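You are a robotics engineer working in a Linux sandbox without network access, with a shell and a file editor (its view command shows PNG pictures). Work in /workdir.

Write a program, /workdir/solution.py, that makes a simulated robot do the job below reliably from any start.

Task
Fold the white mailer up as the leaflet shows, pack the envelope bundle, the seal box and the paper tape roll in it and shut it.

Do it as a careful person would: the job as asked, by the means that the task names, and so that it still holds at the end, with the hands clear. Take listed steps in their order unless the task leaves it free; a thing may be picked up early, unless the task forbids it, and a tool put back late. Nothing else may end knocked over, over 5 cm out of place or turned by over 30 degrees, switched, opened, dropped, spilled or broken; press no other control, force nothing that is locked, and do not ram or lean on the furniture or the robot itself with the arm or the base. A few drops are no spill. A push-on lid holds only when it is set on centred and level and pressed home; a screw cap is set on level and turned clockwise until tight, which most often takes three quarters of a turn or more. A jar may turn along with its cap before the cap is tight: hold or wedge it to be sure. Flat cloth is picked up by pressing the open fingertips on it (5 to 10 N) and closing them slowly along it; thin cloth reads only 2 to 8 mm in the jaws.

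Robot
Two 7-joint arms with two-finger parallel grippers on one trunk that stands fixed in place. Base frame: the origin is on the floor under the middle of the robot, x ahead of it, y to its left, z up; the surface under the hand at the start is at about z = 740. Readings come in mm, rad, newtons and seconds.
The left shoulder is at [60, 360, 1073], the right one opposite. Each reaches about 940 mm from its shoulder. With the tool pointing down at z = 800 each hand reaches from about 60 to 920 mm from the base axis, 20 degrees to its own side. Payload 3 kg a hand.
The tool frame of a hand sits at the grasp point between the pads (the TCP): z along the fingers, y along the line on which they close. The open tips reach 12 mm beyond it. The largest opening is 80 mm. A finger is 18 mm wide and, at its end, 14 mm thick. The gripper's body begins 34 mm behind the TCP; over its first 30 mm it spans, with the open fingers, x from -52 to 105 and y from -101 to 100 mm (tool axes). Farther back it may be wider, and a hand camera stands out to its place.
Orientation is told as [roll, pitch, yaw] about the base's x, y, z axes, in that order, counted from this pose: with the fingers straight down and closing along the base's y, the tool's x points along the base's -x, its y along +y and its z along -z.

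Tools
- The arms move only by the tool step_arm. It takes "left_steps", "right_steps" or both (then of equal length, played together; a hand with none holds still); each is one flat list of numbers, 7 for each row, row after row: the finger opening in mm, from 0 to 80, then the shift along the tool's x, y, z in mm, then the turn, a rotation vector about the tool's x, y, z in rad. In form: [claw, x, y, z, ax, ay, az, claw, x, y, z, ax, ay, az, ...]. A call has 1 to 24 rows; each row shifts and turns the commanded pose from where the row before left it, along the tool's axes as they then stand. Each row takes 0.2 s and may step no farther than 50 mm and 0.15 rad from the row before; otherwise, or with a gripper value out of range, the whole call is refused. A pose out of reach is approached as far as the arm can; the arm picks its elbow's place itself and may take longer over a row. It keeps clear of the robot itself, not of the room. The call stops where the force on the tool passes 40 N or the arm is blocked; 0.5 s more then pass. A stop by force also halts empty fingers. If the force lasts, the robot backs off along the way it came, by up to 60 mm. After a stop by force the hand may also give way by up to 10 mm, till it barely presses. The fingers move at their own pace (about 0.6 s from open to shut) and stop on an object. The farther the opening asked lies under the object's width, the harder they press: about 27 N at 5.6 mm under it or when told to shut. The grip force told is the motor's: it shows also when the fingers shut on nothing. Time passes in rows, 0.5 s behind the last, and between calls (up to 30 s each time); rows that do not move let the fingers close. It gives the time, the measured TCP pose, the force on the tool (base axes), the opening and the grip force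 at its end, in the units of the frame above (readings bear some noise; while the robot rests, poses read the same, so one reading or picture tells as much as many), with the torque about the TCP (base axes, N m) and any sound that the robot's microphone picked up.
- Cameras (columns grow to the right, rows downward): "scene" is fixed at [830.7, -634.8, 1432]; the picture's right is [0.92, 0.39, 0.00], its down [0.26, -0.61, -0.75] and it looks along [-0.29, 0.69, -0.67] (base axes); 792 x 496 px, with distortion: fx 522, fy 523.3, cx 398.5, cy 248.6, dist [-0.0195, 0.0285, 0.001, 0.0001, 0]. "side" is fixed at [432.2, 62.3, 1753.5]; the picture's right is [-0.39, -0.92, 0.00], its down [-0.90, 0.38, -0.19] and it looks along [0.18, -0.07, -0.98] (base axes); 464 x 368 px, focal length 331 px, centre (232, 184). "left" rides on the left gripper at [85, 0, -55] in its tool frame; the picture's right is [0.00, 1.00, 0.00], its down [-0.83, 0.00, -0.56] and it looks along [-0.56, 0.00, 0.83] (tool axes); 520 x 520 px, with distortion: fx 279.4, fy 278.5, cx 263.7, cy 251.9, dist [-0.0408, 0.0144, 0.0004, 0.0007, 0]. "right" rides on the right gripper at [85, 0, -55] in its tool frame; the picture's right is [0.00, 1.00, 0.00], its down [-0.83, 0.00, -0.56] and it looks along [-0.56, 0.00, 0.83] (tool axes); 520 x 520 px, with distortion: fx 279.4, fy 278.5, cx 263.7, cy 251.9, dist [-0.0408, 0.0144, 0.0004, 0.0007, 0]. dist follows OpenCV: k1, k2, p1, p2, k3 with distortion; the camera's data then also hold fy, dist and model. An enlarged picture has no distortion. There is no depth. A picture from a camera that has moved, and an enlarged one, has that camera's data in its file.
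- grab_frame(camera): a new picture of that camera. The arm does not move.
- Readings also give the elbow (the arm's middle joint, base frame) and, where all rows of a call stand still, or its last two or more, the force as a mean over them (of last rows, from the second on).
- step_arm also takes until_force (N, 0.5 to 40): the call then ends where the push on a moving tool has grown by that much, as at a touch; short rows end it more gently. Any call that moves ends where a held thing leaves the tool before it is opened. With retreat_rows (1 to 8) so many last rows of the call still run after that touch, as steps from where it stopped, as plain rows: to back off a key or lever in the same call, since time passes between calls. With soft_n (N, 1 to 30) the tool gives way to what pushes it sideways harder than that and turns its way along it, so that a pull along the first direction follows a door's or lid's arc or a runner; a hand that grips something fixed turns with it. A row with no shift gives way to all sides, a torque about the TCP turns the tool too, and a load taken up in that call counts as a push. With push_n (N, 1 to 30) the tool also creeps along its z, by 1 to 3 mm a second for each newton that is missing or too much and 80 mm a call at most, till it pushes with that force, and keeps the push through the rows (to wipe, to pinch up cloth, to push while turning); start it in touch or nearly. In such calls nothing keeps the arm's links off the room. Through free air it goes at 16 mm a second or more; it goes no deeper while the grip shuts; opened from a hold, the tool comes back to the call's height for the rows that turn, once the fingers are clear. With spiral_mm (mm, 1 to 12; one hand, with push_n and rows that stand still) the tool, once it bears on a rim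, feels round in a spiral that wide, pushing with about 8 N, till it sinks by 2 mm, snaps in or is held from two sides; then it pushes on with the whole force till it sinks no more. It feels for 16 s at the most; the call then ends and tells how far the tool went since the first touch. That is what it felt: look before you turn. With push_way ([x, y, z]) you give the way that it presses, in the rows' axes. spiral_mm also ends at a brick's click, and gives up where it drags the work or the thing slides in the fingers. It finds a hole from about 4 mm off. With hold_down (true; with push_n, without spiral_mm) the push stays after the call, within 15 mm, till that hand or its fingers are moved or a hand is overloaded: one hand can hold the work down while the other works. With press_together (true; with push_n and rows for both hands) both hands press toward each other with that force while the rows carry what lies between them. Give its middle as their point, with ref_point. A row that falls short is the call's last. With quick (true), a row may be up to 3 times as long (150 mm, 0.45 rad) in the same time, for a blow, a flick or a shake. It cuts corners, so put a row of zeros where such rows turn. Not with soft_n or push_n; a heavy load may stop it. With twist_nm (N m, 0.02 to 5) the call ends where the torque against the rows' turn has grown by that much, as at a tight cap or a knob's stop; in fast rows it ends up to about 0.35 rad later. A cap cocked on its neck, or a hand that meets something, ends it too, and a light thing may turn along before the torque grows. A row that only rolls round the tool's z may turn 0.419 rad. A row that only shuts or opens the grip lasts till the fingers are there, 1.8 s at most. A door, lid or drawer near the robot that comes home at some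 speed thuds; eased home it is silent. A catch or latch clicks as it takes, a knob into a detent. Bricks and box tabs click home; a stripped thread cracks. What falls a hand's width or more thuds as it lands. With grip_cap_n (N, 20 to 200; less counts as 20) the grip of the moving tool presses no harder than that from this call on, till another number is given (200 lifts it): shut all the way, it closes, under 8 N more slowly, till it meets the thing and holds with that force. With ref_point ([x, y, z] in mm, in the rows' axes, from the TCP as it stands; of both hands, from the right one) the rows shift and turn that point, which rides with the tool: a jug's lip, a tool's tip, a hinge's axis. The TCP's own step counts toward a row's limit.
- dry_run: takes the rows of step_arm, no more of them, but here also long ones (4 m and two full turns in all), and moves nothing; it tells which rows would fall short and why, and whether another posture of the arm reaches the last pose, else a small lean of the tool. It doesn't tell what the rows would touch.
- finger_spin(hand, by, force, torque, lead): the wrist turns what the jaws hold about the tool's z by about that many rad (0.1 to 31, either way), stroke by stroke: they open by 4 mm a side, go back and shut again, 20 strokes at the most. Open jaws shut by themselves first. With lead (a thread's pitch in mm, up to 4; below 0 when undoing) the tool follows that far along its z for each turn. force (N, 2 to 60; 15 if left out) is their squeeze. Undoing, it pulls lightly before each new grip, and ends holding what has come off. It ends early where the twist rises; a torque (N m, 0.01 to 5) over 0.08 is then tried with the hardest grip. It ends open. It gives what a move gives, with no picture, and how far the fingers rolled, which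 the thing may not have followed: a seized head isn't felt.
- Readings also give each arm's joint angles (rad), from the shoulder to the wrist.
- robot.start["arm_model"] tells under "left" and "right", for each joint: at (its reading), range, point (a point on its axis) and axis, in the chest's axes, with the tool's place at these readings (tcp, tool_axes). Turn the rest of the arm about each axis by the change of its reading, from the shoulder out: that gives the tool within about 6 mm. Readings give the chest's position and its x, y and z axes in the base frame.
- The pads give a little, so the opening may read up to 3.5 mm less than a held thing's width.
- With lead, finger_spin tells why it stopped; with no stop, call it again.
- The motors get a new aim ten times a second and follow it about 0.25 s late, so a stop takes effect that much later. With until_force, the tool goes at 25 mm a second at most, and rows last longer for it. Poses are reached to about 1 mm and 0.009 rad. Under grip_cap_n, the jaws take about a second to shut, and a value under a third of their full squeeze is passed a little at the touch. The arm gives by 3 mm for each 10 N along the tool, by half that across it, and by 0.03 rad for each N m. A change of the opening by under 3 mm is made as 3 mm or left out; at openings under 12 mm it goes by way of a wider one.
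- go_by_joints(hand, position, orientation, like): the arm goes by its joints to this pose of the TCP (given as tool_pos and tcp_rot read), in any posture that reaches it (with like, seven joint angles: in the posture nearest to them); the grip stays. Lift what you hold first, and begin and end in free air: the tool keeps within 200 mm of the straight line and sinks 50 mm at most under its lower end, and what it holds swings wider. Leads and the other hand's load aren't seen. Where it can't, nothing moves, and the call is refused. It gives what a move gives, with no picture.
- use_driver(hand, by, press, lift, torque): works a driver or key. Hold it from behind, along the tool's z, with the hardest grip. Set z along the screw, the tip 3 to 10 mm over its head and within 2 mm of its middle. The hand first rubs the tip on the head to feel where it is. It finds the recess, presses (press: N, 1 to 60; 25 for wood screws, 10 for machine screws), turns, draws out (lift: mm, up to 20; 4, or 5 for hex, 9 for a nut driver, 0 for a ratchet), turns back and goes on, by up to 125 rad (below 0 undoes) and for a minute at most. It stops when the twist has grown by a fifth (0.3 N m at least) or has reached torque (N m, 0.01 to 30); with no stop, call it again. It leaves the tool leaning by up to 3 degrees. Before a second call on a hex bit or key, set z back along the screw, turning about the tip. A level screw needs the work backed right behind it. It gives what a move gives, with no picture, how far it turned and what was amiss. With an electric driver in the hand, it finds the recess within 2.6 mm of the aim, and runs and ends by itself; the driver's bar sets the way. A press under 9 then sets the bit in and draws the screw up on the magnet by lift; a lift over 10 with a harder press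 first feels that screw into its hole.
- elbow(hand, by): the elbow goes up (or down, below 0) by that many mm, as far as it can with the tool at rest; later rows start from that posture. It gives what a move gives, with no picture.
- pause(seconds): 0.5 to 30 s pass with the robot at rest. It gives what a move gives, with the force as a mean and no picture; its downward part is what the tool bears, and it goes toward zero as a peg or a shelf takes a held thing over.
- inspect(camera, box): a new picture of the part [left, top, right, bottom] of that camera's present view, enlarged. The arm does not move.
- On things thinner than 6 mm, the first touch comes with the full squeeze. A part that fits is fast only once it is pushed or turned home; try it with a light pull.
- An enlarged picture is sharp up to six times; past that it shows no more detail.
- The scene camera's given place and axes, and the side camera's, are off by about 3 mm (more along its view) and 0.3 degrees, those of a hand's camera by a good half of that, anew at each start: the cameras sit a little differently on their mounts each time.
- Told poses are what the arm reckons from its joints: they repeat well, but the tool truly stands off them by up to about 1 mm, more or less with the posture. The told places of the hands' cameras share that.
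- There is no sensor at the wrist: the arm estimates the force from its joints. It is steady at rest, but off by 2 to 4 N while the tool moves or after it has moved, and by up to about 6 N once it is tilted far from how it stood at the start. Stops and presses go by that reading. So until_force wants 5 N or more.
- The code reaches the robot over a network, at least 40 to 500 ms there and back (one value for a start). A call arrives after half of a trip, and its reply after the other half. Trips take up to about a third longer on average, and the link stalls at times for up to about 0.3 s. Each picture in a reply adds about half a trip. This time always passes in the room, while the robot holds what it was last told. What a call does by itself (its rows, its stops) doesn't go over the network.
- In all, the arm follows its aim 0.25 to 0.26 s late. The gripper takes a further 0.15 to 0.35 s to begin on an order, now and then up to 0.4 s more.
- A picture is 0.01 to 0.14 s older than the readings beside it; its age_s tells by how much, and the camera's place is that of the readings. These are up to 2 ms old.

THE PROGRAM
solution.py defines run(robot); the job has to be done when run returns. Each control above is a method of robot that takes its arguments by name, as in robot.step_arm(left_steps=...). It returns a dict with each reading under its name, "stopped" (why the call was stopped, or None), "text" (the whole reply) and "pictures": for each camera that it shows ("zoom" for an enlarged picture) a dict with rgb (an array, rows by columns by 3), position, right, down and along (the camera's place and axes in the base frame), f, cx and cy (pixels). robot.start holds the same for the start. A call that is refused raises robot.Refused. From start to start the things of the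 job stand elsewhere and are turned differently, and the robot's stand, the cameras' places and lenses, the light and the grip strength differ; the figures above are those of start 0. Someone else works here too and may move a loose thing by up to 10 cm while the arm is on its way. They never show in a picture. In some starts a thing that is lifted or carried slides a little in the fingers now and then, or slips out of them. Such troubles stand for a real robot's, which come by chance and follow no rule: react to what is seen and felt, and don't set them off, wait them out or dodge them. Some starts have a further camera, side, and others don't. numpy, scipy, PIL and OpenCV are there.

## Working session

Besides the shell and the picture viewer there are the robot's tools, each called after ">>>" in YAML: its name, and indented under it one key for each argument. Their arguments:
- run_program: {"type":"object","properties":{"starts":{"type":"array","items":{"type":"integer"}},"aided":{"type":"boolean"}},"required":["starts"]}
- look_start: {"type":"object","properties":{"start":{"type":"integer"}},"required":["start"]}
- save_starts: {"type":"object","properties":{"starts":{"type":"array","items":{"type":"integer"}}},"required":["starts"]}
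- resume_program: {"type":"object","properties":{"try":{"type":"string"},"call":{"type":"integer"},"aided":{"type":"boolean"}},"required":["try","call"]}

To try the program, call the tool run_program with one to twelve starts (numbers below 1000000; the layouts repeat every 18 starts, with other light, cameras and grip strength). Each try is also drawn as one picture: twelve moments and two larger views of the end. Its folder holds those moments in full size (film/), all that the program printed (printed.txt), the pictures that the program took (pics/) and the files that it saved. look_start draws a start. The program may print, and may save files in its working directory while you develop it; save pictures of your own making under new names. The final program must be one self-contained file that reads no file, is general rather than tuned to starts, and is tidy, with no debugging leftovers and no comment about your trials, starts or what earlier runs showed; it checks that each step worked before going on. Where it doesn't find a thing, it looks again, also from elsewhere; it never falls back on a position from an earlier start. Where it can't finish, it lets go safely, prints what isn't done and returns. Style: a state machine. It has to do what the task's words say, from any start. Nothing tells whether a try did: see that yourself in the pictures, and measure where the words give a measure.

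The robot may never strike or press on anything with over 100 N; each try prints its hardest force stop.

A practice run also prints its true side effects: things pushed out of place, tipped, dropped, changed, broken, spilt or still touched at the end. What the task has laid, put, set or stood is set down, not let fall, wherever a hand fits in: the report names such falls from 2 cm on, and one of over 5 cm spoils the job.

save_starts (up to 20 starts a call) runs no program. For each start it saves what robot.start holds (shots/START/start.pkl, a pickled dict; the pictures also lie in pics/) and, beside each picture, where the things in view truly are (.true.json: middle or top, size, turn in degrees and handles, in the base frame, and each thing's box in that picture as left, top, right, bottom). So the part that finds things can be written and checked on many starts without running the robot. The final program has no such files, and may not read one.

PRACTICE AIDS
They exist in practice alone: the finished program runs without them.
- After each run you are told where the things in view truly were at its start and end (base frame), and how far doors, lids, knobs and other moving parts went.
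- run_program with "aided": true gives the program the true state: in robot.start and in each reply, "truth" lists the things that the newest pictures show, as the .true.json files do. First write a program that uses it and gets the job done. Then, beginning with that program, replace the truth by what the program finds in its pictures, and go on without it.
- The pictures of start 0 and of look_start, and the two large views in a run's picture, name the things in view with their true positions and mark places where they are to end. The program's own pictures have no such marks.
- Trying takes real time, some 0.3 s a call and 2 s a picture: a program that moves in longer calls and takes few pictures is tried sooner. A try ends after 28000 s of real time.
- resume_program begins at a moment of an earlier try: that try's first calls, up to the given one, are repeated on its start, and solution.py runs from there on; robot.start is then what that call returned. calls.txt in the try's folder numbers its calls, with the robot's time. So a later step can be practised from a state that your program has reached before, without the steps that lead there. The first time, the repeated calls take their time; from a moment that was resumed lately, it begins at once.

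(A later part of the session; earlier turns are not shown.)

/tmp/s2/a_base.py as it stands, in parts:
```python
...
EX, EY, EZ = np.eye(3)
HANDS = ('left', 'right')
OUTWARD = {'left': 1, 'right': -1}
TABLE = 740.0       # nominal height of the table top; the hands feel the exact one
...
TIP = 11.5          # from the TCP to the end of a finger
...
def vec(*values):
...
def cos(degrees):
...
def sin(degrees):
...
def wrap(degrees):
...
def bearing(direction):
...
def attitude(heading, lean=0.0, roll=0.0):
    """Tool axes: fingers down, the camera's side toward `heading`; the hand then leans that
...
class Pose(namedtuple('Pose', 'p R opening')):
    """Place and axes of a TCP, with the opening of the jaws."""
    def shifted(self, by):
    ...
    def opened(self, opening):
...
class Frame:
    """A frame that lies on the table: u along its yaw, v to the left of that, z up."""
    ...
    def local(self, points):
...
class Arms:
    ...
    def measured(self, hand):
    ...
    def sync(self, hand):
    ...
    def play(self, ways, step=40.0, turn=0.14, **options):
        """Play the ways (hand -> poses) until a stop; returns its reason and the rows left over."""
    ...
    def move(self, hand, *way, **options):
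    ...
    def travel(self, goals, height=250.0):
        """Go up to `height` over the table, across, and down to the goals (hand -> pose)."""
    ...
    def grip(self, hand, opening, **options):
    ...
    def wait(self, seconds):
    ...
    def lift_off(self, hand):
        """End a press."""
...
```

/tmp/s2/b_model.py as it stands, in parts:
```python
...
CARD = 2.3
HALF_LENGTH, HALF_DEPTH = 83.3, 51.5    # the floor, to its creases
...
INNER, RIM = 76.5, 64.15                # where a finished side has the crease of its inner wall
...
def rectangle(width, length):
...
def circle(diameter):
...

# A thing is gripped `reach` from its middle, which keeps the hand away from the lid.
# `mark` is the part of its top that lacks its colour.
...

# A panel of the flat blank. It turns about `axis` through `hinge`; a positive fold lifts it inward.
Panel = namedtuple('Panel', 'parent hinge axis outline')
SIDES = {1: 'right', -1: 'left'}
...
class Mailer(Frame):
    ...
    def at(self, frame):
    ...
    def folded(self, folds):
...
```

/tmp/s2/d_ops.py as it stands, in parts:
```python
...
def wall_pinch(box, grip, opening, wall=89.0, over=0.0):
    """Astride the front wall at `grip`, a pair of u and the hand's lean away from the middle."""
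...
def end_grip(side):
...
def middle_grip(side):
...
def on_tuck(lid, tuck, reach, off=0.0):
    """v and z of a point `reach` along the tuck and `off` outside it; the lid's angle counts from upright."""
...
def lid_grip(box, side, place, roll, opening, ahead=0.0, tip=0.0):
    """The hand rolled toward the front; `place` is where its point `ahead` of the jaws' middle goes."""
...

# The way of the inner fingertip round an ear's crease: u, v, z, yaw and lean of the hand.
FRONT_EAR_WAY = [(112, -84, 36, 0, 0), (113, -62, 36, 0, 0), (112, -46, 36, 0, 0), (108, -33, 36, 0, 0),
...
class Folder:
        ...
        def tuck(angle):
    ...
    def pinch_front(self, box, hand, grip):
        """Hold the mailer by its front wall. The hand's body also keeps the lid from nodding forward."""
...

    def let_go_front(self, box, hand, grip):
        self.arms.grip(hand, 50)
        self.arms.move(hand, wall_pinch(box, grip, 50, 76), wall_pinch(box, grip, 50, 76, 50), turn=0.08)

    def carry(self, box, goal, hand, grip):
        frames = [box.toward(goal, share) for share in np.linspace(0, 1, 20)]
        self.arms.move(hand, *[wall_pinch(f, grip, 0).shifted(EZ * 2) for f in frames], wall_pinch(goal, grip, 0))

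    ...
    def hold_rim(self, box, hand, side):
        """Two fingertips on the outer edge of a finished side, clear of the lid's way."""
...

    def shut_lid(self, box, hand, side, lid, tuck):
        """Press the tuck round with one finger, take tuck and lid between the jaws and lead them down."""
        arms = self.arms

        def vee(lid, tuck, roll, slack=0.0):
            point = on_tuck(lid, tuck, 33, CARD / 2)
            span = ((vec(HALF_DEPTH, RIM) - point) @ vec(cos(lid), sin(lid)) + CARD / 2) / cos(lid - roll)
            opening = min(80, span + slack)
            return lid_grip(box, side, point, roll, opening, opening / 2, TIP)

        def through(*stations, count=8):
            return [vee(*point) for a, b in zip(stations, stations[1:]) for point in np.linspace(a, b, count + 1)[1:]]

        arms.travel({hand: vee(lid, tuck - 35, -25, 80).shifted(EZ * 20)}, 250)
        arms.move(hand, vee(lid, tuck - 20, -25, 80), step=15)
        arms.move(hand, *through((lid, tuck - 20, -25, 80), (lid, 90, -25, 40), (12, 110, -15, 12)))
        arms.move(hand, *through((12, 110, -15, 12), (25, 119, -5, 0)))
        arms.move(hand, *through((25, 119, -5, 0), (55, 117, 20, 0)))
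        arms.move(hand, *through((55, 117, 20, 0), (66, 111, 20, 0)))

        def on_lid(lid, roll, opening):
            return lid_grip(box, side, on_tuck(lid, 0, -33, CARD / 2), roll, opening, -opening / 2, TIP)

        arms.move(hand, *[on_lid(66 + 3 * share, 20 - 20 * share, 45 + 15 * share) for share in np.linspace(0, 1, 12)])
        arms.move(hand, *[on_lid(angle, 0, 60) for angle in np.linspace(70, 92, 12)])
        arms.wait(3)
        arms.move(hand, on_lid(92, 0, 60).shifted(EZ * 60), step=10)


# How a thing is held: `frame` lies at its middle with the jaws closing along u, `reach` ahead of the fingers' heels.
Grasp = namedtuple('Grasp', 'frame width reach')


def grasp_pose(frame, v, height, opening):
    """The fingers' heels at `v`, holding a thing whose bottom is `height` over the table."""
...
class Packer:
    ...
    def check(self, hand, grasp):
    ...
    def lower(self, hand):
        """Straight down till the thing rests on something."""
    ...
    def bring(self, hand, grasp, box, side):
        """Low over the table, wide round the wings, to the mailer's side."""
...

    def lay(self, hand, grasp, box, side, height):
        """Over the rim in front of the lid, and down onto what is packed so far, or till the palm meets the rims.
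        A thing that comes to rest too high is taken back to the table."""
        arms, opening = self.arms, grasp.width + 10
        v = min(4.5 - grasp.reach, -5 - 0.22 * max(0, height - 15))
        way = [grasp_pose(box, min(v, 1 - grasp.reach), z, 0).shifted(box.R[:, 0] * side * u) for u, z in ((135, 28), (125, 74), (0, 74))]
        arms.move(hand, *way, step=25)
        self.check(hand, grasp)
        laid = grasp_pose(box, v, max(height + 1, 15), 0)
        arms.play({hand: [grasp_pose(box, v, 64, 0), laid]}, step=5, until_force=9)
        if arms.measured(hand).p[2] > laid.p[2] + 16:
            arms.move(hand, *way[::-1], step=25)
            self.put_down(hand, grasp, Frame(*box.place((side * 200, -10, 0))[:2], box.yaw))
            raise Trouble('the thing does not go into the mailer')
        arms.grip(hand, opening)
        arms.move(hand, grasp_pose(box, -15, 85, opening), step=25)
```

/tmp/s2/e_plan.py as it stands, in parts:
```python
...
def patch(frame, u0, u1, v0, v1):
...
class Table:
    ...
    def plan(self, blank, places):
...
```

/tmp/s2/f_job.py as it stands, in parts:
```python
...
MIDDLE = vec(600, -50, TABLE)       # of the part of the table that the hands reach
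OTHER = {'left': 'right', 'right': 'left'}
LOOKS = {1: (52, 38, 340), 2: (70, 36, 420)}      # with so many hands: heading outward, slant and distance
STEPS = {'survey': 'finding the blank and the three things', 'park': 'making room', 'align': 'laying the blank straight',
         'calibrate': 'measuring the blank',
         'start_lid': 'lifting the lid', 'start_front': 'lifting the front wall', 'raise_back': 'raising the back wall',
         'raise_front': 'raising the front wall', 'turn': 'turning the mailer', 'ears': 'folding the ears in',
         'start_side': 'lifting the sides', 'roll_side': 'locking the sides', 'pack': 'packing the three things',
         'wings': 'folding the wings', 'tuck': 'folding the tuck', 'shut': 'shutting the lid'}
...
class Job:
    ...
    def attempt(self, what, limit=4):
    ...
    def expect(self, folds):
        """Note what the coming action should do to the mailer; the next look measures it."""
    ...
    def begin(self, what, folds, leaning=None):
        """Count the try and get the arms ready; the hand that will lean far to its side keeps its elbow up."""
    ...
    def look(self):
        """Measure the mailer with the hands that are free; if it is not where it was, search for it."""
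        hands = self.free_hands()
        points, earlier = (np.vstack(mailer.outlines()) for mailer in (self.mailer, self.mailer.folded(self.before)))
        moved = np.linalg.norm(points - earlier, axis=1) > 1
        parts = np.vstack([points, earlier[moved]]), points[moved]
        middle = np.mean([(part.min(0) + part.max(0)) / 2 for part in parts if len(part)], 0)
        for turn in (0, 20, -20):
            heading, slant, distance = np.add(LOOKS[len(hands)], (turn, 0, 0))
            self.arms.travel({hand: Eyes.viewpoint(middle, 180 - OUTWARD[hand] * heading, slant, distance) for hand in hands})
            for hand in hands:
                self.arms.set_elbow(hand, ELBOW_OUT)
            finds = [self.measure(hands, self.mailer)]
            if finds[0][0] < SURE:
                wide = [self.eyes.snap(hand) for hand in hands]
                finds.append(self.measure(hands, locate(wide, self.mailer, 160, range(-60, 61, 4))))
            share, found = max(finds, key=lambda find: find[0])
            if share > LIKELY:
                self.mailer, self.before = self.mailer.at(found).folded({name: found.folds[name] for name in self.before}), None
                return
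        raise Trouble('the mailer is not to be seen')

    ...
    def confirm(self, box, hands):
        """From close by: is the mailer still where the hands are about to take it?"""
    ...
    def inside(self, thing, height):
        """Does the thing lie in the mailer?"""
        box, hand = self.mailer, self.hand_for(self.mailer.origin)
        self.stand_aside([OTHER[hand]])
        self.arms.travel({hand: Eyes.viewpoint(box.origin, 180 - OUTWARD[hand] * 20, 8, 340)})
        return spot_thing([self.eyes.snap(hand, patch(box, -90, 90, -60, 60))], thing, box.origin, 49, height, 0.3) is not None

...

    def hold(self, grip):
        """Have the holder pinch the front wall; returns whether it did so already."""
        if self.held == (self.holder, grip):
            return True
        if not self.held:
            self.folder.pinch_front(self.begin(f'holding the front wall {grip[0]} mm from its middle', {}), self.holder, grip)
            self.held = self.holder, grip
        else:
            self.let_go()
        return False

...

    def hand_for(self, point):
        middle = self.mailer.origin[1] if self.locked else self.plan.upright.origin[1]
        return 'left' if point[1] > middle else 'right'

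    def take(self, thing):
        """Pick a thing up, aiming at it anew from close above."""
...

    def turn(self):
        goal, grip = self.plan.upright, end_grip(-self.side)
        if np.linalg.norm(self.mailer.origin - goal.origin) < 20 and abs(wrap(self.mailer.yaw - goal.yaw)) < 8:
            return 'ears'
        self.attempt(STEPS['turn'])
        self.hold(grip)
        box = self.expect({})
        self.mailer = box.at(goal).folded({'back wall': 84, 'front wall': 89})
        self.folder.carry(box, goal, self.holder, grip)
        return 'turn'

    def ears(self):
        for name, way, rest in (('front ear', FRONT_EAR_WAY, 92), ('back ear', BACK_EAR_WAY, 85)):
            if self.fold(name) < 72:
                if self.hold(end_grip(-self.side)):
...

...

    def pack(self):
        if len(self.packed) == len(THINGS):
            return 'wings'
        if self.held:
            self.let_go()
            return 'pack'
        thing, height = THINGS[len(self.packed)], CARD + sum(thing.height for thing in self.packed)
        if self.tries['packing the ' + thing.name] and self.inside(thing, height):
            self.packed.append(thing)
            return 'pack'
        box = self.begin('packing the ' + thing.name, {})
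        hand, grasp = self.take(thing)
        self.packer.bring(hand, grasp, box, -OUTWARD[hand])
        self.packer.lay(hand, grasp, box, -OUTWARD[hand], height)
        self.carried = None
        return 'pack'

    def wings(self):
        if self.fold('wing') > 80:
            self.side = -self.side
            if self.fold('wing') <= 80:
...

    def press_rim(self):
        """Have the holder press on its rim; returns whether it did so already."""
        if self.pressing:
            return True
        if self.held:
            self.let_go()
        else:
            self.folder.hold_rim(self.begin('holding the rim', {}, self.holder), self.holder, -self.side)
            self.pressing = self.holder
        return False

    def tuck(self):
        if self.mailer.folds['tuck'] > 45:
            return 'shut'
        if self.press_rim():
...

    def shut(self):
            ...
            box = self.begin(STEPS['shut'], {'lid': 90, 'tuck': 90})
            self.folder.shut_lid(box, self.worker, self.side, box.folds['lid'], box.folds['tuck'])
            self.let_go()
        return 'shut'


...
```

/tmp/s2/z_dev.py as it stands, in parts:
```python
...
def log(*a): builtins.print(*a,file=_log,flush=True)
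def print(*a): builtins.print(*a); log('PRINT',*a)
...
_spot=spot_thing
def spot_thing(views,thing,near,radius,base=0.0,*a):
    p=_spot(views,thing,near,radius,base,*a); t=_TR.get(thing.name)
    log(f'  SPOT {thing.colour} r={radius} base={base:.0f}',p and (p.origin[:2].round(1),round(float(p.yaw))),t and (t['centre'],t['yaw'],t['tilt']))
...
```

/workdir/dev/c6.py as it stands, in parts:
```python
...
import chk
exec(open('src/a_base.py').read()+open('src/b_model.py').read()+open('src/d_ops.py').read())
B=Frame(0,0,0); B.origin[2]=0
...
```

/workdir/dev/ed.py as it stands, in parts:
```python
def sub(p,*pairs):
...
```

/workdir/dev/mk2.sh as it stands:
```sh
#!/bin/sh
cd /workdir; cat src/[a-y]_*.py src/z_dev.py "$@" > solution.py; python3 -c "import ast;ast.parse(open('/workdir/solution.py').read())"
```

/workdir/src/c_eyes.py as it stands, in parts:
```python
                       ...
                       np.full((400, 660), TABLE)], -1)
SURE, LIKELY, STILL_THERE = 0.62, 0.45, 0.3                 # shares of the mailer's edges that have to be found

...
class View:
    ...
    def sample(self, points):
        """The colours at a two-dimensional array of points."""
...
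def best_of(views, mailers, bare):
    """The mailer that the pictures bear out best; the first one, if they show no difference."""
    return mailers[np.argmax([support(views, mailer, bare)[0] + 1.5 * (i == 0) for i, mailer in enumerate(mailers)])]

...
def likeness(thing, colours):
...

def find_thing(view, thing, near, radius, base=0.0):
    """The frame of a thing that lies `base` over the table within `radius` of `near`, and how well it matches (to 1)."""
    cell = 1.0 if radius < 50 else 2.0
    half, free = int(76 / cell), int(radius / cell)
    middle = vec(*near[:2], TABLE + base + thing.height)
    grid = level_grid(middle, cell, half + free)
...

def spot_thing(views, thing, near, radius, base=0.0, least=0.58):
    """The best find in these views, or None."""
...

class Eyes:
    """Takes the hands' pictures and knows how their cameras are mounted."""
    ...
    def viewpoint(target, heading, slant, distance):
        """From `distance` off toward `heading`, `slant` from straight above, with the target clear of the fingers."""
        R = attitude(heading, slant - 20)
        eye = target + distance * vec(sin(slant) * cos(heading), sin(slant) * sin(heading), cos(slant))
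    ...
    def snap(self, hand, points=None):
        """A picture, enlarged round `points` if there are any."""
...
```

```bash
cd /workdir; cat dev/ed.py; cat > /tmp/e.py <<'E'
exec(open('/workdir/dev/ed.py').read())
sub('b_model.py',
(("# A thing is gripped `reach`","\n# A panel of the flat"),
'''# A thing is gripped `reach` from its middle, which keeps the hand away from the lid, and laid with its middle
# `seat` behind that of the floor. `mark` is the part of its top that lacks its colour.
Thing = namedtuple('Thing', 'name colour height reach seat outline mark')
THINGS = (Thing('envelope bundle', 'brown', 17, 14, 4.5, rectangle(56, 87), rectangle(56, 28)),
          Thing('seal box', 'red', 16, 9, -6, rectangle(40, 52), rectangle(1, 1)),
          Thing('paper tape roll', 'blue', 16, 8, -6, circle(46), circle(27)))
'''))
sub('c_eyes.py',
("SURE, LIKELY, STILL_THERE = 0.62, 0.45, 0.3 ","SURE, LIKELY, STILL_THERE = 0.65, 0.5, 0.42 "),
("+ 1.5 * (i == 0)","+ 3 * (i == 0)"),
("def find_thing(view, thing, near, radius, base=0.0):\n    \"\"\"The frame of a thing that lies `base` over the table within","def find_thing(view, thing, near, radius):\n    \"\"\"The frame of a thing that lies on the table within"),
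("TABLE + base + thing.height)","TABLE + thing.height)"),
(("def spot_thing(","class Eyes:"),
'''def spot_thing(views, thing, near, radius):
    """The best find in these views, or None."""
    finds = []
    for view in views:
        place, match = find_thing(view, thing, near, radius)
        if match > 0.2:
            finds.append(find_thing(view, thing, place.origin, 20))
    place, match = max(finds, key=lambda find: find[1], default=(None, 0))
    return place if match > 0.58 else None


def lies_in(view, thing, mailer, base):
    """Does a third of the thing's coloured top show in the open mailer, about `base` over the table?"""
    u, v = np.meshgrid(np.arange(-72, 73), np.arange(-46, 47))
    colours = view.sample(mailer.place(np.stack([u, v, np.full(u.shape, base + thing.height)], -1)))
    top, mark = (cv2.contourArea(np.float32(outline)) for outline in (thing.outline, thing.mark))
    return likeness(thing, colours).sum() > (top - mark) / 3


'''),
("R = attitude(heading, slant - 20)","R = attitude(heading, min(slant - 20, 20))"))
sub('d_ops.py',
(("    def let_go_front(","    def carry("),
'''    def let_go_front(self, hand, grip):
        held, plain = self.arms.aim[hand], wall_pinch(Frame(0, 0, 0), grip, 0)
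        turn = held.R @ plain.R.T
        box = Frame(*(held.p - turn @ plain.p)[:2], bearing(turn[:, 0]))
        self.arms.grip(hand, 50)
        self.arms.move(hand, wall_pinch(box, grip, 50, 76), wall_pinch(box, grip, 50, 76, 50), turn=0.08)

'''),
(("    def shut_lid(","# How a thing is held"),
'''    def shut_lid(self, box, hand, side, lid, tuck):
        """Press the tuck round with one finger, take tuck and lid between the jaws and lead them down."""
        arms = self.arms

        def vee(lid, tuck, roll, slack):
            point = on_tuck(lid, tuck, 33, CARD / 2)
            span = ((vec(HALF_DEPTH, RIM) - point) @ vec(cos(lid), sin(lid)) + CARD / 2) / cos(lid - roll)
            opening = np.clip(span + slack, 0, 80)
            return lid_grip(box, side, point, roll, opening, opening / 2, TIP)

        roll = np.interp(lid, (0, 25, 55), (-25, -5, 20))
        stations = [(lid, tuck - 20, roll, 80), (lid, 90, roll, 40)] + [(max(lid, to), *rest) for to, *rest in LID_WAY if to > lid - 12]
        arms.travel({hand: vee(lid, tuck - 35, roll, 80).shifted(EZ * 20)}, 250)
        arms.move(hand, vee(*stations[0]), step=15)
        for start, end in zip(stations, stations[1:]):
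            arms.move(hand, *[vee(*station) for station in np.linspace(start, end, 9)[1:]])
        arms.move(hand, *[on_lid(box, side, *station) for station in np.linspace((66, 20, 45), (69, 0, 60), 12)])
        self.press_lid(box, hand, side, 70)

    def press_lid(self, box, hand, side, lid):
        """With one fingertip, from this angle till it lies between the rims."""
        self.arms.move(hand, *[on_lid(box, side, angle, 0, 60) for angle in np.linspace(lid, 92, 12)])
        self.arms.wait(3)
        self.arms.move(hand, on_lid(box, side, 92, 0, 60).shifted(EZ * 60), step=10)

    def press_lid_home(self, box, hand, side):
        """Shut a lid whose tuck is in already."""
        self.arms.travel({hand: on_lid(box, side, 55, 0, 60)})
        self.press_lid(box, hand, side, 55)


'''),
("# The way of the inner fingertip round",
'''def on_lid(box, side, lid, roll, opening):
    return lid_grip(box, side, on_tuck(lid, 0, -33, CARD / 2), roll, opening, -opening / 2, TIP)


# The way down of lid and tuck between the jaws: their two angles, the hand's roll and the slack of the jaws.
LID_WAY = [(12, 110, -15, 12), (25, 119, -5, 0), (55, 117, 20, 0), (66, 111, 20, 0)]

# The way of the inner fingertip round'''),
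("# How a thing is held: `frame` lies at its middle with the jaws closing along u, `reach` ahead of the fingers' heels.\nGrasp = namedtuple('Grasp', 'frame width reach')",
 "# How a thing is held: `frame` lies at its middle with the jaws closing along u, `reach` ahead of the fingers' heels.\nGrasp = namedtuple('Grasp', 'frame width reach')"),
(("    def lay(self","        if arms.measured(hand).p[2] > laid.p[2] + 16"),
'''    def lay(self, hand, grasp, box, side, seat, height):
        """Over the rim well in front of the lid, and down onto what is packed so far, or till the palm meets the rims.
        A thing that comes to rest too high is taken back to the table."""
        arms, opening, v = self.arms, grasp.width + 10, seat - grasp.reach
        way = [grasp_pose(box, -22, z, 0).shifted(box.R[:, 0] * side * u) for u, z in ((135, 28), (125, 74), (0, 74))]
        arms.move(hand, *way, step=25)
        self.check(hand, grasp)
        laid = grasp_pose(box, v, max(height + 1, 15), 0)
        arms.play({hand: [grasp_pose(box, v - 3.5, 70, 0), laid]}, step=5, until_force=9)
'''),
("arms.move(hand, grasp_pose(box, -15, 85, opening), step=25)","arms.move(hand, grasp_pose(box, v - 2, 45, opening), grasp_pose(box, -22, 85, opening), step=25)"))
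sub('f_job.py',
("LOOKS = {1: (52, 38, 340), 2: (70, 36, 420)}      # with so many hands: heading outward, slant and distance\n",
 "LOOKS = {1: (52, 38, 340), 2: (70, 36, 420)}        # with so many hands: heading outward, slant and distance\nLOW_LOOK = (85, 52, 350)            # shows whether the lid lies flush\n"),
("        for turn in (0, 20, -20):\n            heading, slant, distance = np.add(LOOKS[len(hands)], (turn, 0, 0))",
 "        look = LOW_LOOK if self.mailer.folds['lid'] > 60 else LOOKS[len(hands)]\n        for turn in (0, 20, -20):\n            heading, slant, distance = np.add(look, (turn, 0, 0))"),
("        return spot_thing([self.eyes.snap(hand, patch(box, -90, 90, -60, 60))], thing, box.origin, 49, height, 0.3) is not None",
 "        return lies_in(self.eyes.snap(hand, patch(box, -90, 90, -60, 60)), thing, box, height)"),
(("    def hold(self, grip):","    def hand_for("),
'''    def astray(self):
        goal = self.plan.upright
        return np.linalg.norm(self.mailer.origin - goal.origin) > 25 or abs(wrap(self.mailer.yaw - goal.yaw)) > 10

    def pinch(self, grip):
        """Have the holder pinch the front wall; returns whether it did so already."""
        if self.held == (self.holder, grip) and self.arms.measured(self.holder).opening > 1:
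            return True
        if self.held or self.pressing:
            self.let_go()
        else:
            self.folder.pinch_front(self.begin(f'holding the front wall {grip[0]} mm from its middle', {}), self.holder, grip)
            self.held = self.holder, grip
        return False

    def carry(self, folds):
        """Bring the pinched mailer to where the work is done."""
        self.attempt(STEPS['turn'], 8)
        box = self.expect({})
        self.mailer = box.at(self.plan.upright).folded(folds)
        self.folder.carry(box, self.plan.upright, *self.held)

    def hold(self, grip):
        """Have the mailer pinched where the work is done; returns whether it was so already."""
        if not self.pinch(grip):
            return False
        if self.astray():
            self.carry({})
            return False
        return True

    def let_go(self):
        if self.held:
            (hand, grip), self.held = self.held, None
            self.expect({})
            self.stand_aside([OTHER[hand]])
            self.folder.let_go_front(hand, grip)
        if self.pressing:
            hand, self.pressing = self.pressing, None
            self.stand_aside([OTHER[hand]])
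            self.arms.lift_off(hand)

    def stand_aside(self, hands):
        y = self.mailer.origin[1] if self.mailer else MIDDLE[1]
        self.arms.travel({hand: Pose(vec(450, y + OUTWARD[hand] * 330, TABLE + 290), attitude(180 - OUTWARD[hand] * 30), 80)
                          for hand in hands})

    def back_off(self):
        """After a trouble: set down what is carried, open the hands and take them clear, the upper one first."""
        arms, carried = self.arms, self.carried
        self.held = self.pressing = self.carried = None
        if self.table and self.before is None:
            self.before = {}
        for hand in sorted(HANDS, key=lambda hand: -arms.measured(hand).p[2]):
            arms.sync(hand)
            try:
                if carried and carried[0] == hand and abs(arms.measured(hand).opening - carried[1].width) < 6:
                    self.packer.lower(hand)
                pose = arms.aim[hand].opened(min(80, arms.measured(hand).opening + 25))
                if pose.p[2] < TABLE + 240:
                    arms.move(hand, pose, pose, pose.shifted(EZ * 10 - pose.R[:, 2] * 50), step=10)
                self.stand_aside([hand])
            except Trouble as trouble:
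                print(f'While backing off: {trouble}.')

'''),
(("    def turn(self):","    def ears(self):"),
'''    def turn(self):
        if not self.astray():
            return 'ears'
        self.pinch(end_grip(-self.side))
        if self.held:
            self.carry({'back wall': 84, 'front wall': 89})
        return 'turn'

'''),
(("    def pack(self):","    def wings(self):"),
'''    def pack(self):
        if len(self.packed) == len(THINGS):
            self.expect({})
            return 'wings'
        if self.held:
            self.let_go()
            return 'pack'
        thing, height = THINGS[len(self.packed)], CARD + sum(thing.height for thing in self.packed)
        if self.tries['packing the ' + thing.name] and self.inside(thing, height):
            self.packed.append(thing)
            return 'pack'
        box = self.begin('packing the ' + thing.name, {})
        hand, grasp = self.take(thing)
        self.packer.bring(hand, grasp, box, -OUTWARD[hand])
        self.confirm(box, [OTHER[hand]])
        self.packer.lay(hand, grasp, box, -OUTWARD[hand], thing.seat, height)
        self.carried = None
        return 'pack'

'''),
(("    def press_rim(self):","    def tuck(self):"),
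'''    def press_rim(self):
        """Have the holder press on its rim; returns whether it did so already."""
        if self.pressing:
            return True
        if self.astray() and self.mailer.folds['lid'] < 20:
            self.hold(middle_grip(-self.side))
        elif self.held:
            self.let_go()
        else:
            self.folder.hold_rim(self.begin('holding the rim', {}, self.holder), self.holder, -self.side)
            self.pressing = self.holder
        return False

'''),
("            self.folder.shut_lid(box, self.worker, self.side, box.folds['lid'], box.folds['tuck'])\n",
 "            if box.folds['lid'] > 66:\n                self.folder.press_lid_home(box, self.worker, self.side)\n            else:\n                self.folder.shut_lid(box, self.worker, self.side, box.folds['lid'], box.folds['tuck'])\n"))
sub('z_dev.py',
("def spot_thing(views,thing,near,radius,base=0.0,*a):\n    p=_spot(views,thing,near,radius,base,*a)","_lies=lies_in\ndef lies_in(view,thing,m,base):\n    r=_lies(view,thing,m,base); t=_TR.get(thing.name); log('  INSIDE',thing.colour,r,t and (m.local(t['centre']),t['tilt'])); return r\ndef spot_thing(views,thing,near,radius,base=0):\n    p=_spot(views,thing,near,radius)"))
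E
python3 /tmp/e.py && dev/mk2.sh && cat dev/ov.py; sed -n '/def look/,/def measure/p' src/f_job.py
```

```text
def sub(p,*pairs):
    p='/workdir/src/'+p; s=open(p).read()
    for a,b in pairs:
        if isinstance(a,tuple): a=s[s.index(a[0]):s.index(a[1],s.index(a[0]))]
        assert s.count(a)==1,(a,s.count(a))
        s=s.replace(a,b)
    open(p,'w').write(s)
OVERRIDE[0]=True
    def look(self):
        """Measure the mailer with the hands that are free; if it is not where it was, search for it."""
        hands = self.free_hands()
        points, earlier = (np.vstack(mailer.outlines()) for mailer in (self.mailer, self.mailer.folded(self.before)))
        moved = np.linalg.norm(points - earlier, axis=1) > 1
        parts = np.vstack([points, earlier[moved]]), points[moved]
        middle = np.mean([(part.min(0) + part.max(0)) / 2 for part in parts if len(part)], 0)
        look = LOW_LOOK if self.mailer.folds['lid'] > 60 else LOOKS[len(hands)]
        for turn in (0, 20, -20):
            heading, slant, distance = np.add(look, (turn, 0, 0))
            self.arms.travel({hand: Eyes.viewpoint(middle, 180 - OUTWARD[hand] * heading, slant, distance) for hand in hands})
            for hand in hands:
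                self.arms.set_elbow(hand, ELBOW_OUT)
            finds = [self.measure(hands, self.mailer)]
            if finds[0][0] < SURE:
                wide = [self.eyes.snap(hand) for hand in hands]
                finds.append(self.measure(hands, locate(wide, self.mailer, 160, range(-60, 61, 4))))
            share, found = max(finds, key=lambda find: find[0])
            if share > LIKELY:
                self.mailer, self.before = self.mailer.at(found).folded({name: found.folds[name] for name in self.before}), None
                return
        raise Trouble('the mailer is not to be seen')

    def measure(self, hands, guess):
```

>>> run_program:
  starts: [127,129,132,134,135,137,138,139,140,141,142,143]
  aided: true

```text
start 127: the program ran to its end; ended at 1053 s after 511 calls; force stops 0; side effects: none; picture: runs/054_start127/film.png
truly, at the start (base frame, mm): white mailer middle [687.0, -93.0, 741.0], turned 114.0 degrees; envelope bundle middle [528.0, 138.0, 748.0], turned 48.0 degrees; white mailer inside top [683.0, -94.0, 743.0], turned 114.0 degrees; seal box middle [698.0, 150.0, 748.0], turned -8.0 degrees; paper tape roll middle [697.0, -407.0, 748.0], turned 1.0 degrees; white mailer right inner wall middle [612.0, 75.0, 741.0], turned to -0.0 degrees (shut 90.0, open 0.0); white mailer left lid wing middle [576.0, -246.0, 741.0], turned to 0.0 degrees (shut 90.0, open 0.0); white mailer right wall top middle [626.0, 44.0, 741.0], turned to -0.0 degrees (shut 90.0, open 0.0); white mailer right outer wall middle [640.0, 12.0, 741.0], turned to -0.0 degrees (shut 90.0, open 0.0); white mailer right front ear middle [720.0, 34.0, 741.0], turned to -0.0 degrees (shut 90.0, open 0.0); white mailer left back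 ear middle [654.0, -219.0, 741.0], turned to 0.0 degrees (shut 90.0, open 0.0); white mailer tuck flap middle [466.0, -191.0, 741.0], turned to -0.0 degrees (shut 90.0, open 0.0); white mailer lid middle [537.0, -159.0, 741.0], turned to -0.0 degrees (shut 90.0, open 0.0); gusset envelope left flap middle [649.0, -481.0, 741.0], turned to -0.0 degrees (shut 90.0, open 0.0); white mailer right back ear middle [571.0, -32.0, 741.0], turned to 0.0 degrees (shut 90.0, open 0.0); gusset envelope left gusset middle [649.0, -510.0, 741.0], turned to -0.0 degrees (shut 90.0, open 0.0)
truly, at the end (base frame, mm): white mailer middle [536.0, -85.0, 741.0], turned -95.0 degrees; envelope bundle middle [540.0, -86.0, 751.0], turned 83.0 degrees; white mailer inside top [540.0, -86.0, 743.0], turned -95.0 degrees; seal box middle [531.0, -85.0, 768.0], turned -6.0 degrees; paper tape roll middle [531.0, -85.0, 784.0], turned -35.0 degrees; white mailer right wall top middle [529.0, -165.0, 805.0], turned to 84.3 degrees (shut 90.0, open 0.0); white mailer left wall top middle [543.0, -6.0, 805.0], turned to 89.5 degrees (shut 90.0, open 0.0); gusset envelope bottom flap middle [533.0, -600.0, 741.0], turned to 0.0 degrees (shut 90.0, open 0.0); gusset envelope left flap middle [649.0, -481.0, 741.0], turned to -0.0 degrees (shut 90.0, open 0.0); white mailer left front ear middle [514.0, -3.0, 772.0], turned to 89.4 degrees (shut 90.0, open 0.0); gusset envelope left gusset middle [649.0, -510.0, 741.0], turned to -0.0 degrees (shut 90.0, open 0.0); white mailer right outer wall middle [528.0, -169.0, 773.0], turned to 89.6 degrees (shut 90.0, open 0.0); white mailer right front ear middle [500.0, -163.0, 772.0], turned to 89.4 degrees (shut 90.0, open 0.0); gusset envelope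 bottom gusset middle [581.0, -600.0, 741.0], turned to 0.0 degrees (shut 90.0, open 0.0); white mailer left outer wall middle [543.0, -2.0, 773.0], turned to 89.6 degrees (shut 90.0, open 0.0); white mailer right inner wall middle [529.0, -162.0, 775.0], turned to 95.0 degrees (shut 90.0, open 0.0)
truly, parts that move: white mailer right inner wall turns from 90 (shut) to 0 (open) degrees: -0 at the start, -1.6 to 109.1 on the way, 95 at the end; white mailer left lid wing turns from 90 (shut) to 0 (open) degrees: 0 at the start, -1.7 to 170 on the way, 98 at the end; white mailer right wall top turns from 90 (shut) to 0 (open) degrees: -0 at the start, -0.5 to 86.6 on the way, 84.3 at the end; white mailer right outer wall turns from 90 (shut) to 0 (open) degrees: -0 at the start, -0.5 to 89.9 on the way, 89.6 at the end; white mailer right front ear turns from 90 (shut) to 0 (open) degrees: -0 at the start, -13.3 to 154.4 on the way, 89.4 at the end; white mailer left back ear turns from 90 (shut) to 0 (open) degrees: 0 at the start, -39.5 to 153 on the way, 89.5 at the end; white mailer tuck flap turns from 90 (shut) to 0 (open) degrees: -0 at the start, -0.8 to 115.5 on the way, 88.1 at the end; white mailer lid turns from 90 (shut) to 0 (open) degrees: -0 at the start, -44.1 to 91.5 on the way, 91.5 at the end
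The mailer is folded, packed and shut.

start 129: the program ran to its end; ended at 1072 s after 559 calls; force stops 1, the hardest at 40 N; side effects: none; picture: runs/054_start129/film.png
truly, at the start (base frame, mm): white mailer middle [667.0, -82.0, 741.0], turned 77.0 degrees; envelope bundle middle [720.0, 293.0, 748.0], turned 150.0 degrees; white mailer inside top [663.0, -81.0, 743.0], turned 77.0 degrees; seal box middle [466.0, 148.0, 748.0], turned 116.0 degrees; paper tape roll middle [523.0, -330.0, 748.0], turned 87.0 degrees; white mailer right lid wing middle [528.0, 47.0, 741.0], turned to 0.0 degrees (shut 90.0, open 0.0); white mailer left inner wall middle [627.0, -261.0, 741.0], turned to -0.0 degrees (shut 90.0, open 0.0); white mailer right back ear middle [610.0, 36.0, 741.0], turned to 0.0 degrees (shut 90.0, open 0.0); white mailer left wall top middle [634.0, -228.0, 741.0], turned to -0.0 degrees (shut 90.0, open 0.0); gusset envelope left flap middle [600.0, -430.0, 741.0], turned to -0.0 degrees (shut 90.0, open 0.0); white mailer left back ear middle [565.0, -164.0, 741.0], turned to 0.0 degrees (shut 90.0, open 0.0); white mailer left outer wall middle [642.0, -194.0, 741.0], turned to -0.0 degrees (shut 90.0, open 0.0); gusset envelope left gusset middle [600.0, -460.0, 741.0], turned to -0.0 degrees (shut 90.0, open 0.0); white mailer lid middle [507.0, -46.0, 741.0], turned to -0.0 degrees (shut 90.0, open 0.0); white mailer tuck flap middle [431.0, -29.0, 741.0], turned to -0.0 degrees (shut 90.0, open 0.0); white mailer right inner wall middle [707.0, 97.0, 741.0], turned to -0.0 degrees (shut 90.0, open 0.0)
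truly, at the end (base frame, mm): white mailer middle [547.0, -24.0, 741.0], turned -90.0 degrees; envelope bundle middle [551.0, -24.0, 751.0], turned 89.0 degrees; white mailer inside top [551.0, -24.0, 743.0], turned -90.0 degrees; seal box middle [540.0, -23.0, 768.0], turned 179.0 degrees; paper tape roll middle [541.0, -24.0, 784.0], turned 56.0 degrees; gusset envelope left flap middle [600.0, -430.0, 741.0], turned to -0.0 degrees (shut 90.0, open 0.0); gusset envelope left gusset middle [600.0, -460.0, 741.0], turned to -0.0 degrees (shut 90.0, open 0.0); white mailer right wall top middle [546.0, -104.0, 805.0], turned to 88.6 degrees (shut 90.0, open 0.0); white mailer left wall top middle [547.0, 56.0, 805.0], turned to 79.1 degrees (shut 90.0, open 0.0); gusset envelope bottom flap middle [483.0, -550.0, 741.0], turned to 0.0 degrees (shut 90.0, open 0.0); gusset envelope bottom gusset middle [531.0, -550.0, 741.0], turned to 0.0 degrees (shut 90.0, open 0.0); white mailer right front ear middle [517.0, -104.0, 772.0], turned to 89.4 degrees (shut 90.0, open 0.0); white mailer left front ear middle [518.0, 56.0, 772.0], turned to 89.5 degrees (shut 90.0, open 0.0); white mailer right outer wall middle [546.0, -108.0, 773.0], turned to 89.6 degrees (shut 90.0, open 0.0); white mailer left outer wall middle [547.0, 59.0, 773.0], turned to 89.7 degrees (shut 90.0, open 0.0); white mailer right inner wall middle [546.0, -101.0, 774.0], turned to 90.7 degrees (shut 90.0, open 0.0)
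truly, parts that move: white mailer right lid wing turns from 90 (shut) to 0 (open) degrees: 0 at the start, 0 to 171.8 on the way, 95.9 at the end; white mailer left inner wall turns from 90 (shut) to 0 (open) degrees: -0 at the start, -1.6 to 110 on the way, 100.1 at the end; white mailer right back ear turns from 90 (shut) to 0 (open) degrees: 0 at the start, -37.9 to 152.9 on the way, 89.5 at the end; white mailer left wall top turns from 90 (shut) to 0 (open) degrees: -0 at the start, -0.5 to 86.8 on the way, 79.1 at the end; gusset envelope left flap turns from 90 (shut) to 0 (open) degrees: -0 at the start, -0 to -0 on the way, -0 at the end; white mailer left back ear turns from 90 (shut) to 0 (open) degrees: 0 at the start, -37.9 to 148.7 on the way, 89.5 at the end; white mailer left outer wall turns from 90 (shut) to 0 (open) degrees: -0 at the start, -0.1 to 90.4 on the way, 89.7 at the end; gusset envelope left gusset turns from 90 (shut) to 0 (open) degrees: -0 at the start, -0 to -0 on the way, -0 at the end
Given up on holding the rim. Not done: shutting the lid.

start 132: the program ran to its end; ended at 741 s after 373 calls; force stops 6, the hardest at 54 N; side effects: none; picture: runs/054_start132/film.png
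truly, at the start (base frame, mm): white mailer middle [650.0, -115.0, 741.0], turned -36.0 degrees; envelope bundle middle [696.0, 249.0, 748.0], turned 21.0 degrees; white mailer inside top [653.0, -112.0, 743.0], turned -36.0 degrees; seal box middle [488.0, 214.0, 748.0], turned 63.0 degrees; paper tape roll middle [545.0, -273.0, 748.0], turned -51.0 degrees; white mailer left front ear middle [520.0, -121.0, 741.0], turned to -0.0 degrees (shut 90.0, open 0.0); white mailer front wall middle [602.0, -182.0, 741.0], turned to 0.0 degrees (shut 90.0, open 0.0); white mailer left lid wing middle [670.0, 73.0, 741.0], turned to 0.0 degrees (shut 90.0, open 0.0); white mailer left outer wall middle [557.0, -48.0, 741.0], turned to -0.0 degrees (shut 90.0, open 0.0); white mailer right front ear middle [686.0, -242.0, 741.0], turned to -0.0 degrees (shut 90.0, open 0.0); white mailer left wall top middle [529.0, -27.0, 741.0], turned to -0.0 degrees (shut 90.0, open 0.0); white mailer left inner wall middle [502.0, -8.0, 741.0], turned to -0.0 degrees (shut 90.0, open 0.0); gusset envelope left flap middle [600.0, -380.0, 741.0], turned to -0.0 degrees (shut 90.0, open 0.0); white mailer left back ear middle [615.0, 11.0, 741.0], turned to 0.0 degrees (shut 90.0, open 0.0); white mailer tuck flap middle [792.0, 81.0, 741.0], turned to -0.0 degrees (shut 90.0, open 0.0); white mailer right outer wall middle [744.0, -183.0, 741.0], turned to -0.0 degrees (shut 90.0, open 0.0)
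truly, at the end (base frame, mm): white mailer middle [548.0, -86.0, 741.0], turned -91.0 degrees; envelope bundle middle [696.0, 249.0, 748.0], turned 21.0 degrees; white mailer inside top [552.0, -86.0, 743.0], turned -91.0 degrees; seal box middle [488.0, 214.0, 748.0], turned 63.0 degrees; paper tape roll middle [451.0, -312.0, 748.0], turned -50.0 degrees; gusset envelope bottom flap middle [483.0, -500.0, 741.0], turned to 0.0 degrees (shut 90.0, open 0.0); gusset envelope bottom gusset middle [531.0, -500.0, 741.0], turned to 0.0 degrees (shut 90.0, open 0.0); white mailer right inner wall middle [546.0, -187.0, 820.0], turned to 6.2 degrees (shut 90.0, open 0.0); gusset envelope left gusset middle [600.0, -410.0, 741.0], turned to -0.0 degrees (shut 90.0, open 0.0); white mailer right lid wing middle [594.0, -182.0, 854.0], turned to 3.2 degrees (shut 90.0, open 0.0); gusset envelope left flap middle [600.0, -380.0, 741.0], turned to -0.0 degrees (shut 90.0, open 0.0); white mailer right wall top middle [546.0, -208.0, 793.0], turned to 71.6 degrees (shut 90.0, open 0.0); white mailer left lid wing middle [599.0, 8.0, 854.0], turned to -0.5 degrees (shut 90.0, open 0.0); gusset envelope middle [600.0, -500.0, 741.0], turned -90.0 degrees; white mailer left wall top middle [550.0, -6.0, 805.0], turned to 87.5 degrees (shut 90.0, open 0.0); white mailer right outer wall middle [546.0, -190.0, 766.0], turned to 50.3 degrees (shut 90.0, open 0.0)
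truly, parts that move: white mailer left front ear turns from 90 (shut) to 0 (open) degrees: -0 at the start, -16.9 to 155.8 on the way, 89.4 at the end; white mailer front wall turns from 90 (shut) to 0 (open) degrees: 0 at the start, 0 to 144.1 on the way, 89.4 at the end; white mailer left lid wing turns from 90 (shut) to 0 (open) degrees: 0 at the start, -0.7 to 0 on the way, -0.5 at the end; white mailer left outer wall turns from 90 (shut) to 0 (open) degrees: -0 at the start, -0.5 to 90.4 on the way, 89.6 at the end; white mailer right front ear turns from 90 (shut) to 0 (open) degrees: -0 at the start, -16.9 to 154.9 on the way, 88.1 at the end; white mailer left wall top turns from 90 (shut) to 0 (open) degrees: -0 at the start, -0.5 to 88.4 on the way, 87.5 at the end; white mailer left inner wall turns from 90 (shut) to 0 (open) degrees: -0 at the start, -0.7 to 109.4 on the way, 91.9 at the end; gusset envelope left flap turns from 90 (shut) to 0 (open) degrees: -0 at the start, -0 to -0 on the way, -0 at the end
While locking the sides: a hand is blocked.
While locking the sides: a hand is blocked.
While locking the sides: a hand is blocked.
Given up on locking the right side. Not done: locking the sides, packing the three things, folding the wings, folding the tuck, shutting the lid.

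start 134: the program ran to its end; ended at 1069 s after 453 calls; force stops 2, the hardest at 40 N; side effects: none; picture: runs/054_start134/film.png
truly, at the start (base frame, mm): white mailer middle [547.0, -49.0, 741.0], turned -105.0 degrees; envelope bundle middle [545.0, 236.0, 748.0], turned 132.0 degrees; white mailer inside top [551.0, -50.0, 743.0], turned -105.0 degrees; seal box middle [717.0, 168.0, 748.0], turned -147.0 degrees; paper tape roll middle [730.0, -341.0, 748.0], turned 72.0 degrees; white mailer left inner wall middle [595.0, 128.0, 741.0], turned to -0.0 degrees (shut 90.0, open 0.0); white mailer left wall top middle [587.0, 96.0, 741.0], turned to -0.0 degrees (shut 90.0, open 0.0); white mailer left outer wall middle [577.0, 62.0, 741.0], turned to -0.0 degrees (shut 90.0, open 0.0); white mailer right inner wall middle [499.0, -226.0, 741.0], turned to -0.0 degrees (shut 90.0, open 0.0); white mailer right wall top middle [508.0, -194.0, 741.0], turned to -0.0 degrees (shut 90.0, open 0.0); white mailer left back ear middle [653.0, 29.0, 741.0], turned to 0.0 degrees (shut 90.0, open 0.0); white mailer right outer wall middle [517.0, -160.0, 741.0], turned to -0.0 degrees (shut 90.0, open 0.0); white mailer left front ear middle [495.0, 71.0, 741.0], turned to -0.0 degrees (shut 90.0, open 0.0); white mailer right front ear middle [442.0, -126.0, 741.0], turned to -0.0 degrees (shut 90.0, open 0.0); white mailer right back ear middle [599.0, -169.0, 741.0], turned to 0.0 degrees (shut 90.0, open 0.0); white mailer left lid wing middle [731.0, 0.0, 741.0], turned to 0.0 degrees (shut 90.0, open 0.0)
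truly, at the end (base frame, mm): white mailer middle [543.0, -134.0, 741.0], turned -91.0 degrees; envelope bundle middle [549.0, -134.0, 751.0], turned 88.0 degrees; white mailer inside top [547.0, -135.0, 743.0], turned -91.0 degrees; seal box middle [530.0, 7.0, 748.0], turned 90.0 degrees; paper tape roll middle [730.0, -341.0, 748.0], turned 72.0 degrees; gusset envelope left flap middle [550.0, -480.0, 741.0], turned to -0.0 degrees (shut 90.0, open 0.0); gusset envelope left gusset middle [550.0, -510.0, 741.0], turned to -0.0 degrees (shut 90.0, open 0.0); gusset envelope bottom flap middle [433.0, -600.0, 741.0], turned to 0.0 degrees (shut 90.0, open 0.0); gusset envelope bottom gusset middle [481.0, -600.0, 741.0], turned to 0.0 degrees (shut 90.0, open 0.0); white mailer right lid wing middle [587.0, -230.0, 854.0], turned to 2.2 degrees (shut 90.0, open 0.0); white mailer left lid wing middle [590.0, -40.0, 854.0], turned to 0.1 degrees (shut 90.0, open 0.0); gusset envelope middle [550.0, -600.0, 741.0], turned -90.0 degrees; white mailer left wall top middle [544.0, -54.0, 805.0], turned to 89.4 degrees (shut 90.0, open 0.0); white mailer right wall top middle [542.0, -215.0, 805.0], turned to 89.8 degrees (shut 90.0, open 0.0); gusset envelope top gusset middle [619.0, -600.0, 741.0], turned to 0.0 degrees (shut 90.0, open 0.0); white mailer left front ear middle [515.0, -54.0, 772.0], turned to 89.4 degrees (shut 90.0, open 0.0)
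truly, parts that move: white mailer left inner wall turns from 90 (shut) to 0 (open) degrees: -0 at the start, -0.8 to 110 on the way, 89.9 at the end; white mailer left wall top turns from 90 (shut) to 0 (open) degrees: -0 at the start, -0.6 to 89.6 on the way, 89.4 at the end; white mailer left outer wall turns from 90 (shut) to 0 (open) degrees: -0 at the start, -0.7 to 90.4 on the way, 89.6 at the end; white mailer right inner wall turns from 90 (shut) to 0 (open) degrees: -0 at the start, -0.7 to 101.5 on the way, 89.6 at the end; white mailer right wall top turns from 90 (shut) to 0 (open) degrees: -0 at the start, -0 to 89.8 on the way, 89.8 at the end; white mailer left back ear turns from 90 (shut) to 0 (open) degrees: 0 at the start, -42.8 to 149.7 on the way, 89.4 at the end; white mailer right outer wall turns from 90 (shut) to 0 (open) degrees: -0 at the start, -0 to 90.4 on the way, 89.6 at the end; white mailer left front ear turns from 90 (shut) to 0 (open) degrees: -0 at the start, -17.2 to 156.9 on the way, 89.4 at the end
While packing the three things: the mailer has been moved.
While packing the three things: the mailer has been moved.
While packing the three things: the mailer has been moved.
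While packing the three things: the mailer has been moved.
Given up on packing the seal box. Not done: packing the three things, folding the wings, folding the tuck, shutting the lid.

start 135: the program ran to its end; ended at 967 s after 484 calls; force stops 0; side effects: none; picture: runs/054_start135/film.png
truly, at the start (base frame, mm): white mailer middle [576.0, 91.0, 741.0], turned -176.0 degrees; envelope bundle middle [497.0, 275.0, 748.0], turned 44.0 degrees; white mailer inside top [576.0, 87.0, 743.0], turned -176.0 degrees; seal box middle [700.0, 275.0, 748.0], turned 158.0 degrees; paper tape roll middle [504.0, -310.0, 748.0], turned 15.0 degrees; white mailer tuck flap middle [595.0, -150.0, 741.0], turned to -0.0 degrees (shut 90.0, open 0.0); white mailer lid middle [589.0, -73.0, 741.0], turned to -0.0 degrees (shut 90.0, open 0.0); white mailer right lid wing middle [494.0, -80.0, 741.0], turned to 0.0 degrees (shut 90.0, open 0.0); white mailer back wall middle [582.0, 8.0, 741.0], turned to -0.0 degrees (shut 90.0, open 0.0); white mailer left lid wing middle [684.0, -65.0, 741.0], turned to 0.0 degrees (shut 90.0, open 0.0); white mailer right back ear middle [480.0, 2.0, 741.0], turned to 0.0 degrees (shut 90.0, open 0.0); white mailer front wall middle [569.0, 173.0, 741.0], turned to 0.0 degrees (shut 90.0, open 0.0); white mailer left back ear middle [685.0, 18.0, 741.0], turned to 0.0 degrees (shut 90.0, open 0.0); white mailer right front ear middle [467.0, 164.0, 741.0], turned to -0.0 degrees (shut 90.0, open 0.0); white mailer left front ear middle [672.0, 180.0, 741.0], turned to -0.0 degrees (shut 90.0, open 0.0); white mailer right outer wall middle [461.0, 82.0, 741.0], turned to -0.0 degrees (shut 90.0, open 0.0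)
truly, at the end (base frame, mm): white mailer middle [542.0, -39.0, 741.0], turned -90.0 degrees; envelope bundle middle [548.0, -40.0, 751.0], turned 90.0 degrees; white mailer inside top [546.0, -39.0, 743.0], turned -90.0 degrees; seal box middle [539.0, -41.0, 768.0], turned -179.0 degrees; paper tape roll middle [530.0, -184.0, 748.0], turned 166.0 degrees; gusset envelope bottom flap middle [483.0, -500.0, 741.0], turned to 0.0 degrees (shut 90.0, open 0.0); white mailer left lid wing middle [589.0, 56.0, 854.0], turned to -1.4 degrees (shut 90.0, open 0.0); white mailer right lid wing middle [589.0, -134.0, 854.0], turned to -0.5 degrees (shut 90.0, open 0.0); gusset envelope left flap middle [599.0, -381.0, 741.0], turned to -0.0 degrees (shut 90.0, open 0.0); gusset envelope bottom gusset middle [531.0, -500.0, 741.0], turned to 0.0 degrees (shut 90.0, open 0.0); gusset envelope left gusset middle [599.0, -410.0, 741.0], turned to -0.0 degrees (shut 90.0, open 0.0); white mailer left wall top middle [542.0, 41.0, 805.0], turned to 90.0 degrees (shut 90.0, open 0.0); white mailer right wall top middle [543.0, -119.0, 805.0], turned to 89.4 degrees (shut 90.0, open 0.0); gusset envelope middle [599.0, -500.0, 741.0], turned -90.0 degrees; white mailer left front ear middle [513.0, 41.0, 772.0], turned to 89.4 degrees (shut 90.0, open 0.0); white mailer right front ear middle [514.0, -119.0, 772.0], turned to 89.4 degrees (shut 90.0, open 0.0)
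truly, parts that move: white mailer tuck flap turns from 90 (shut) to 0 (open) degrees: -0 at the start, -0.2 to 5.3 on the way, 1 at the end; white mailer lid turns from 90 (shut) to 0 (open) degrees: -0 at the start, -0 to 22.5 on the way, 7.2 at the end; white mailer right lid wing turns from 90 (shut) to 0 (open) degrees: 0 at the start, -0.6 to 0.2 on the way, -0.5 at the end; white mailer back wall turns from 90 (shut) to 0 (open) degrees: -0 at the start, -0 to 151.4 on the way, 89.5 at the end; white mailer left lid wing turns from 90 (shut) to 0 (open) degrees: 0 at the start, -1.5 to 0 on the way, -1.4 at the end; white mailer right back ear turns from 90 (shut) to 0 (open) degrees: 0 at the start, -41.1 to 149.2 on the way, 89.4 at the end; white mailer front wall turns from 90 (shut) to 0 (open) degrees: 0 at the start, 0 to 143.5 on the way, 89.4 at the end; white mailer left back ear turns from 90 (shut) to 0 (open) degrees: 0 at the start, -41.1 to 154.2 on the way, 89.4 at the end
While packing the three things: the mailer has been moved.
While packing the three things: the mailer has been moved.
While packing the three things: the mailer has been moved.
While packing the three things: the mailer has been moved.
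Given up on packing the paper tape roll. Not done: packing the three things, folding the wings, folding the tuck, shutting the lid.

start 137: the program ran to its end; ended at 830 s after 411 calls; force stops 1, the hardest at 40 N; side effects: none; picture: runs/054_start137/film.png
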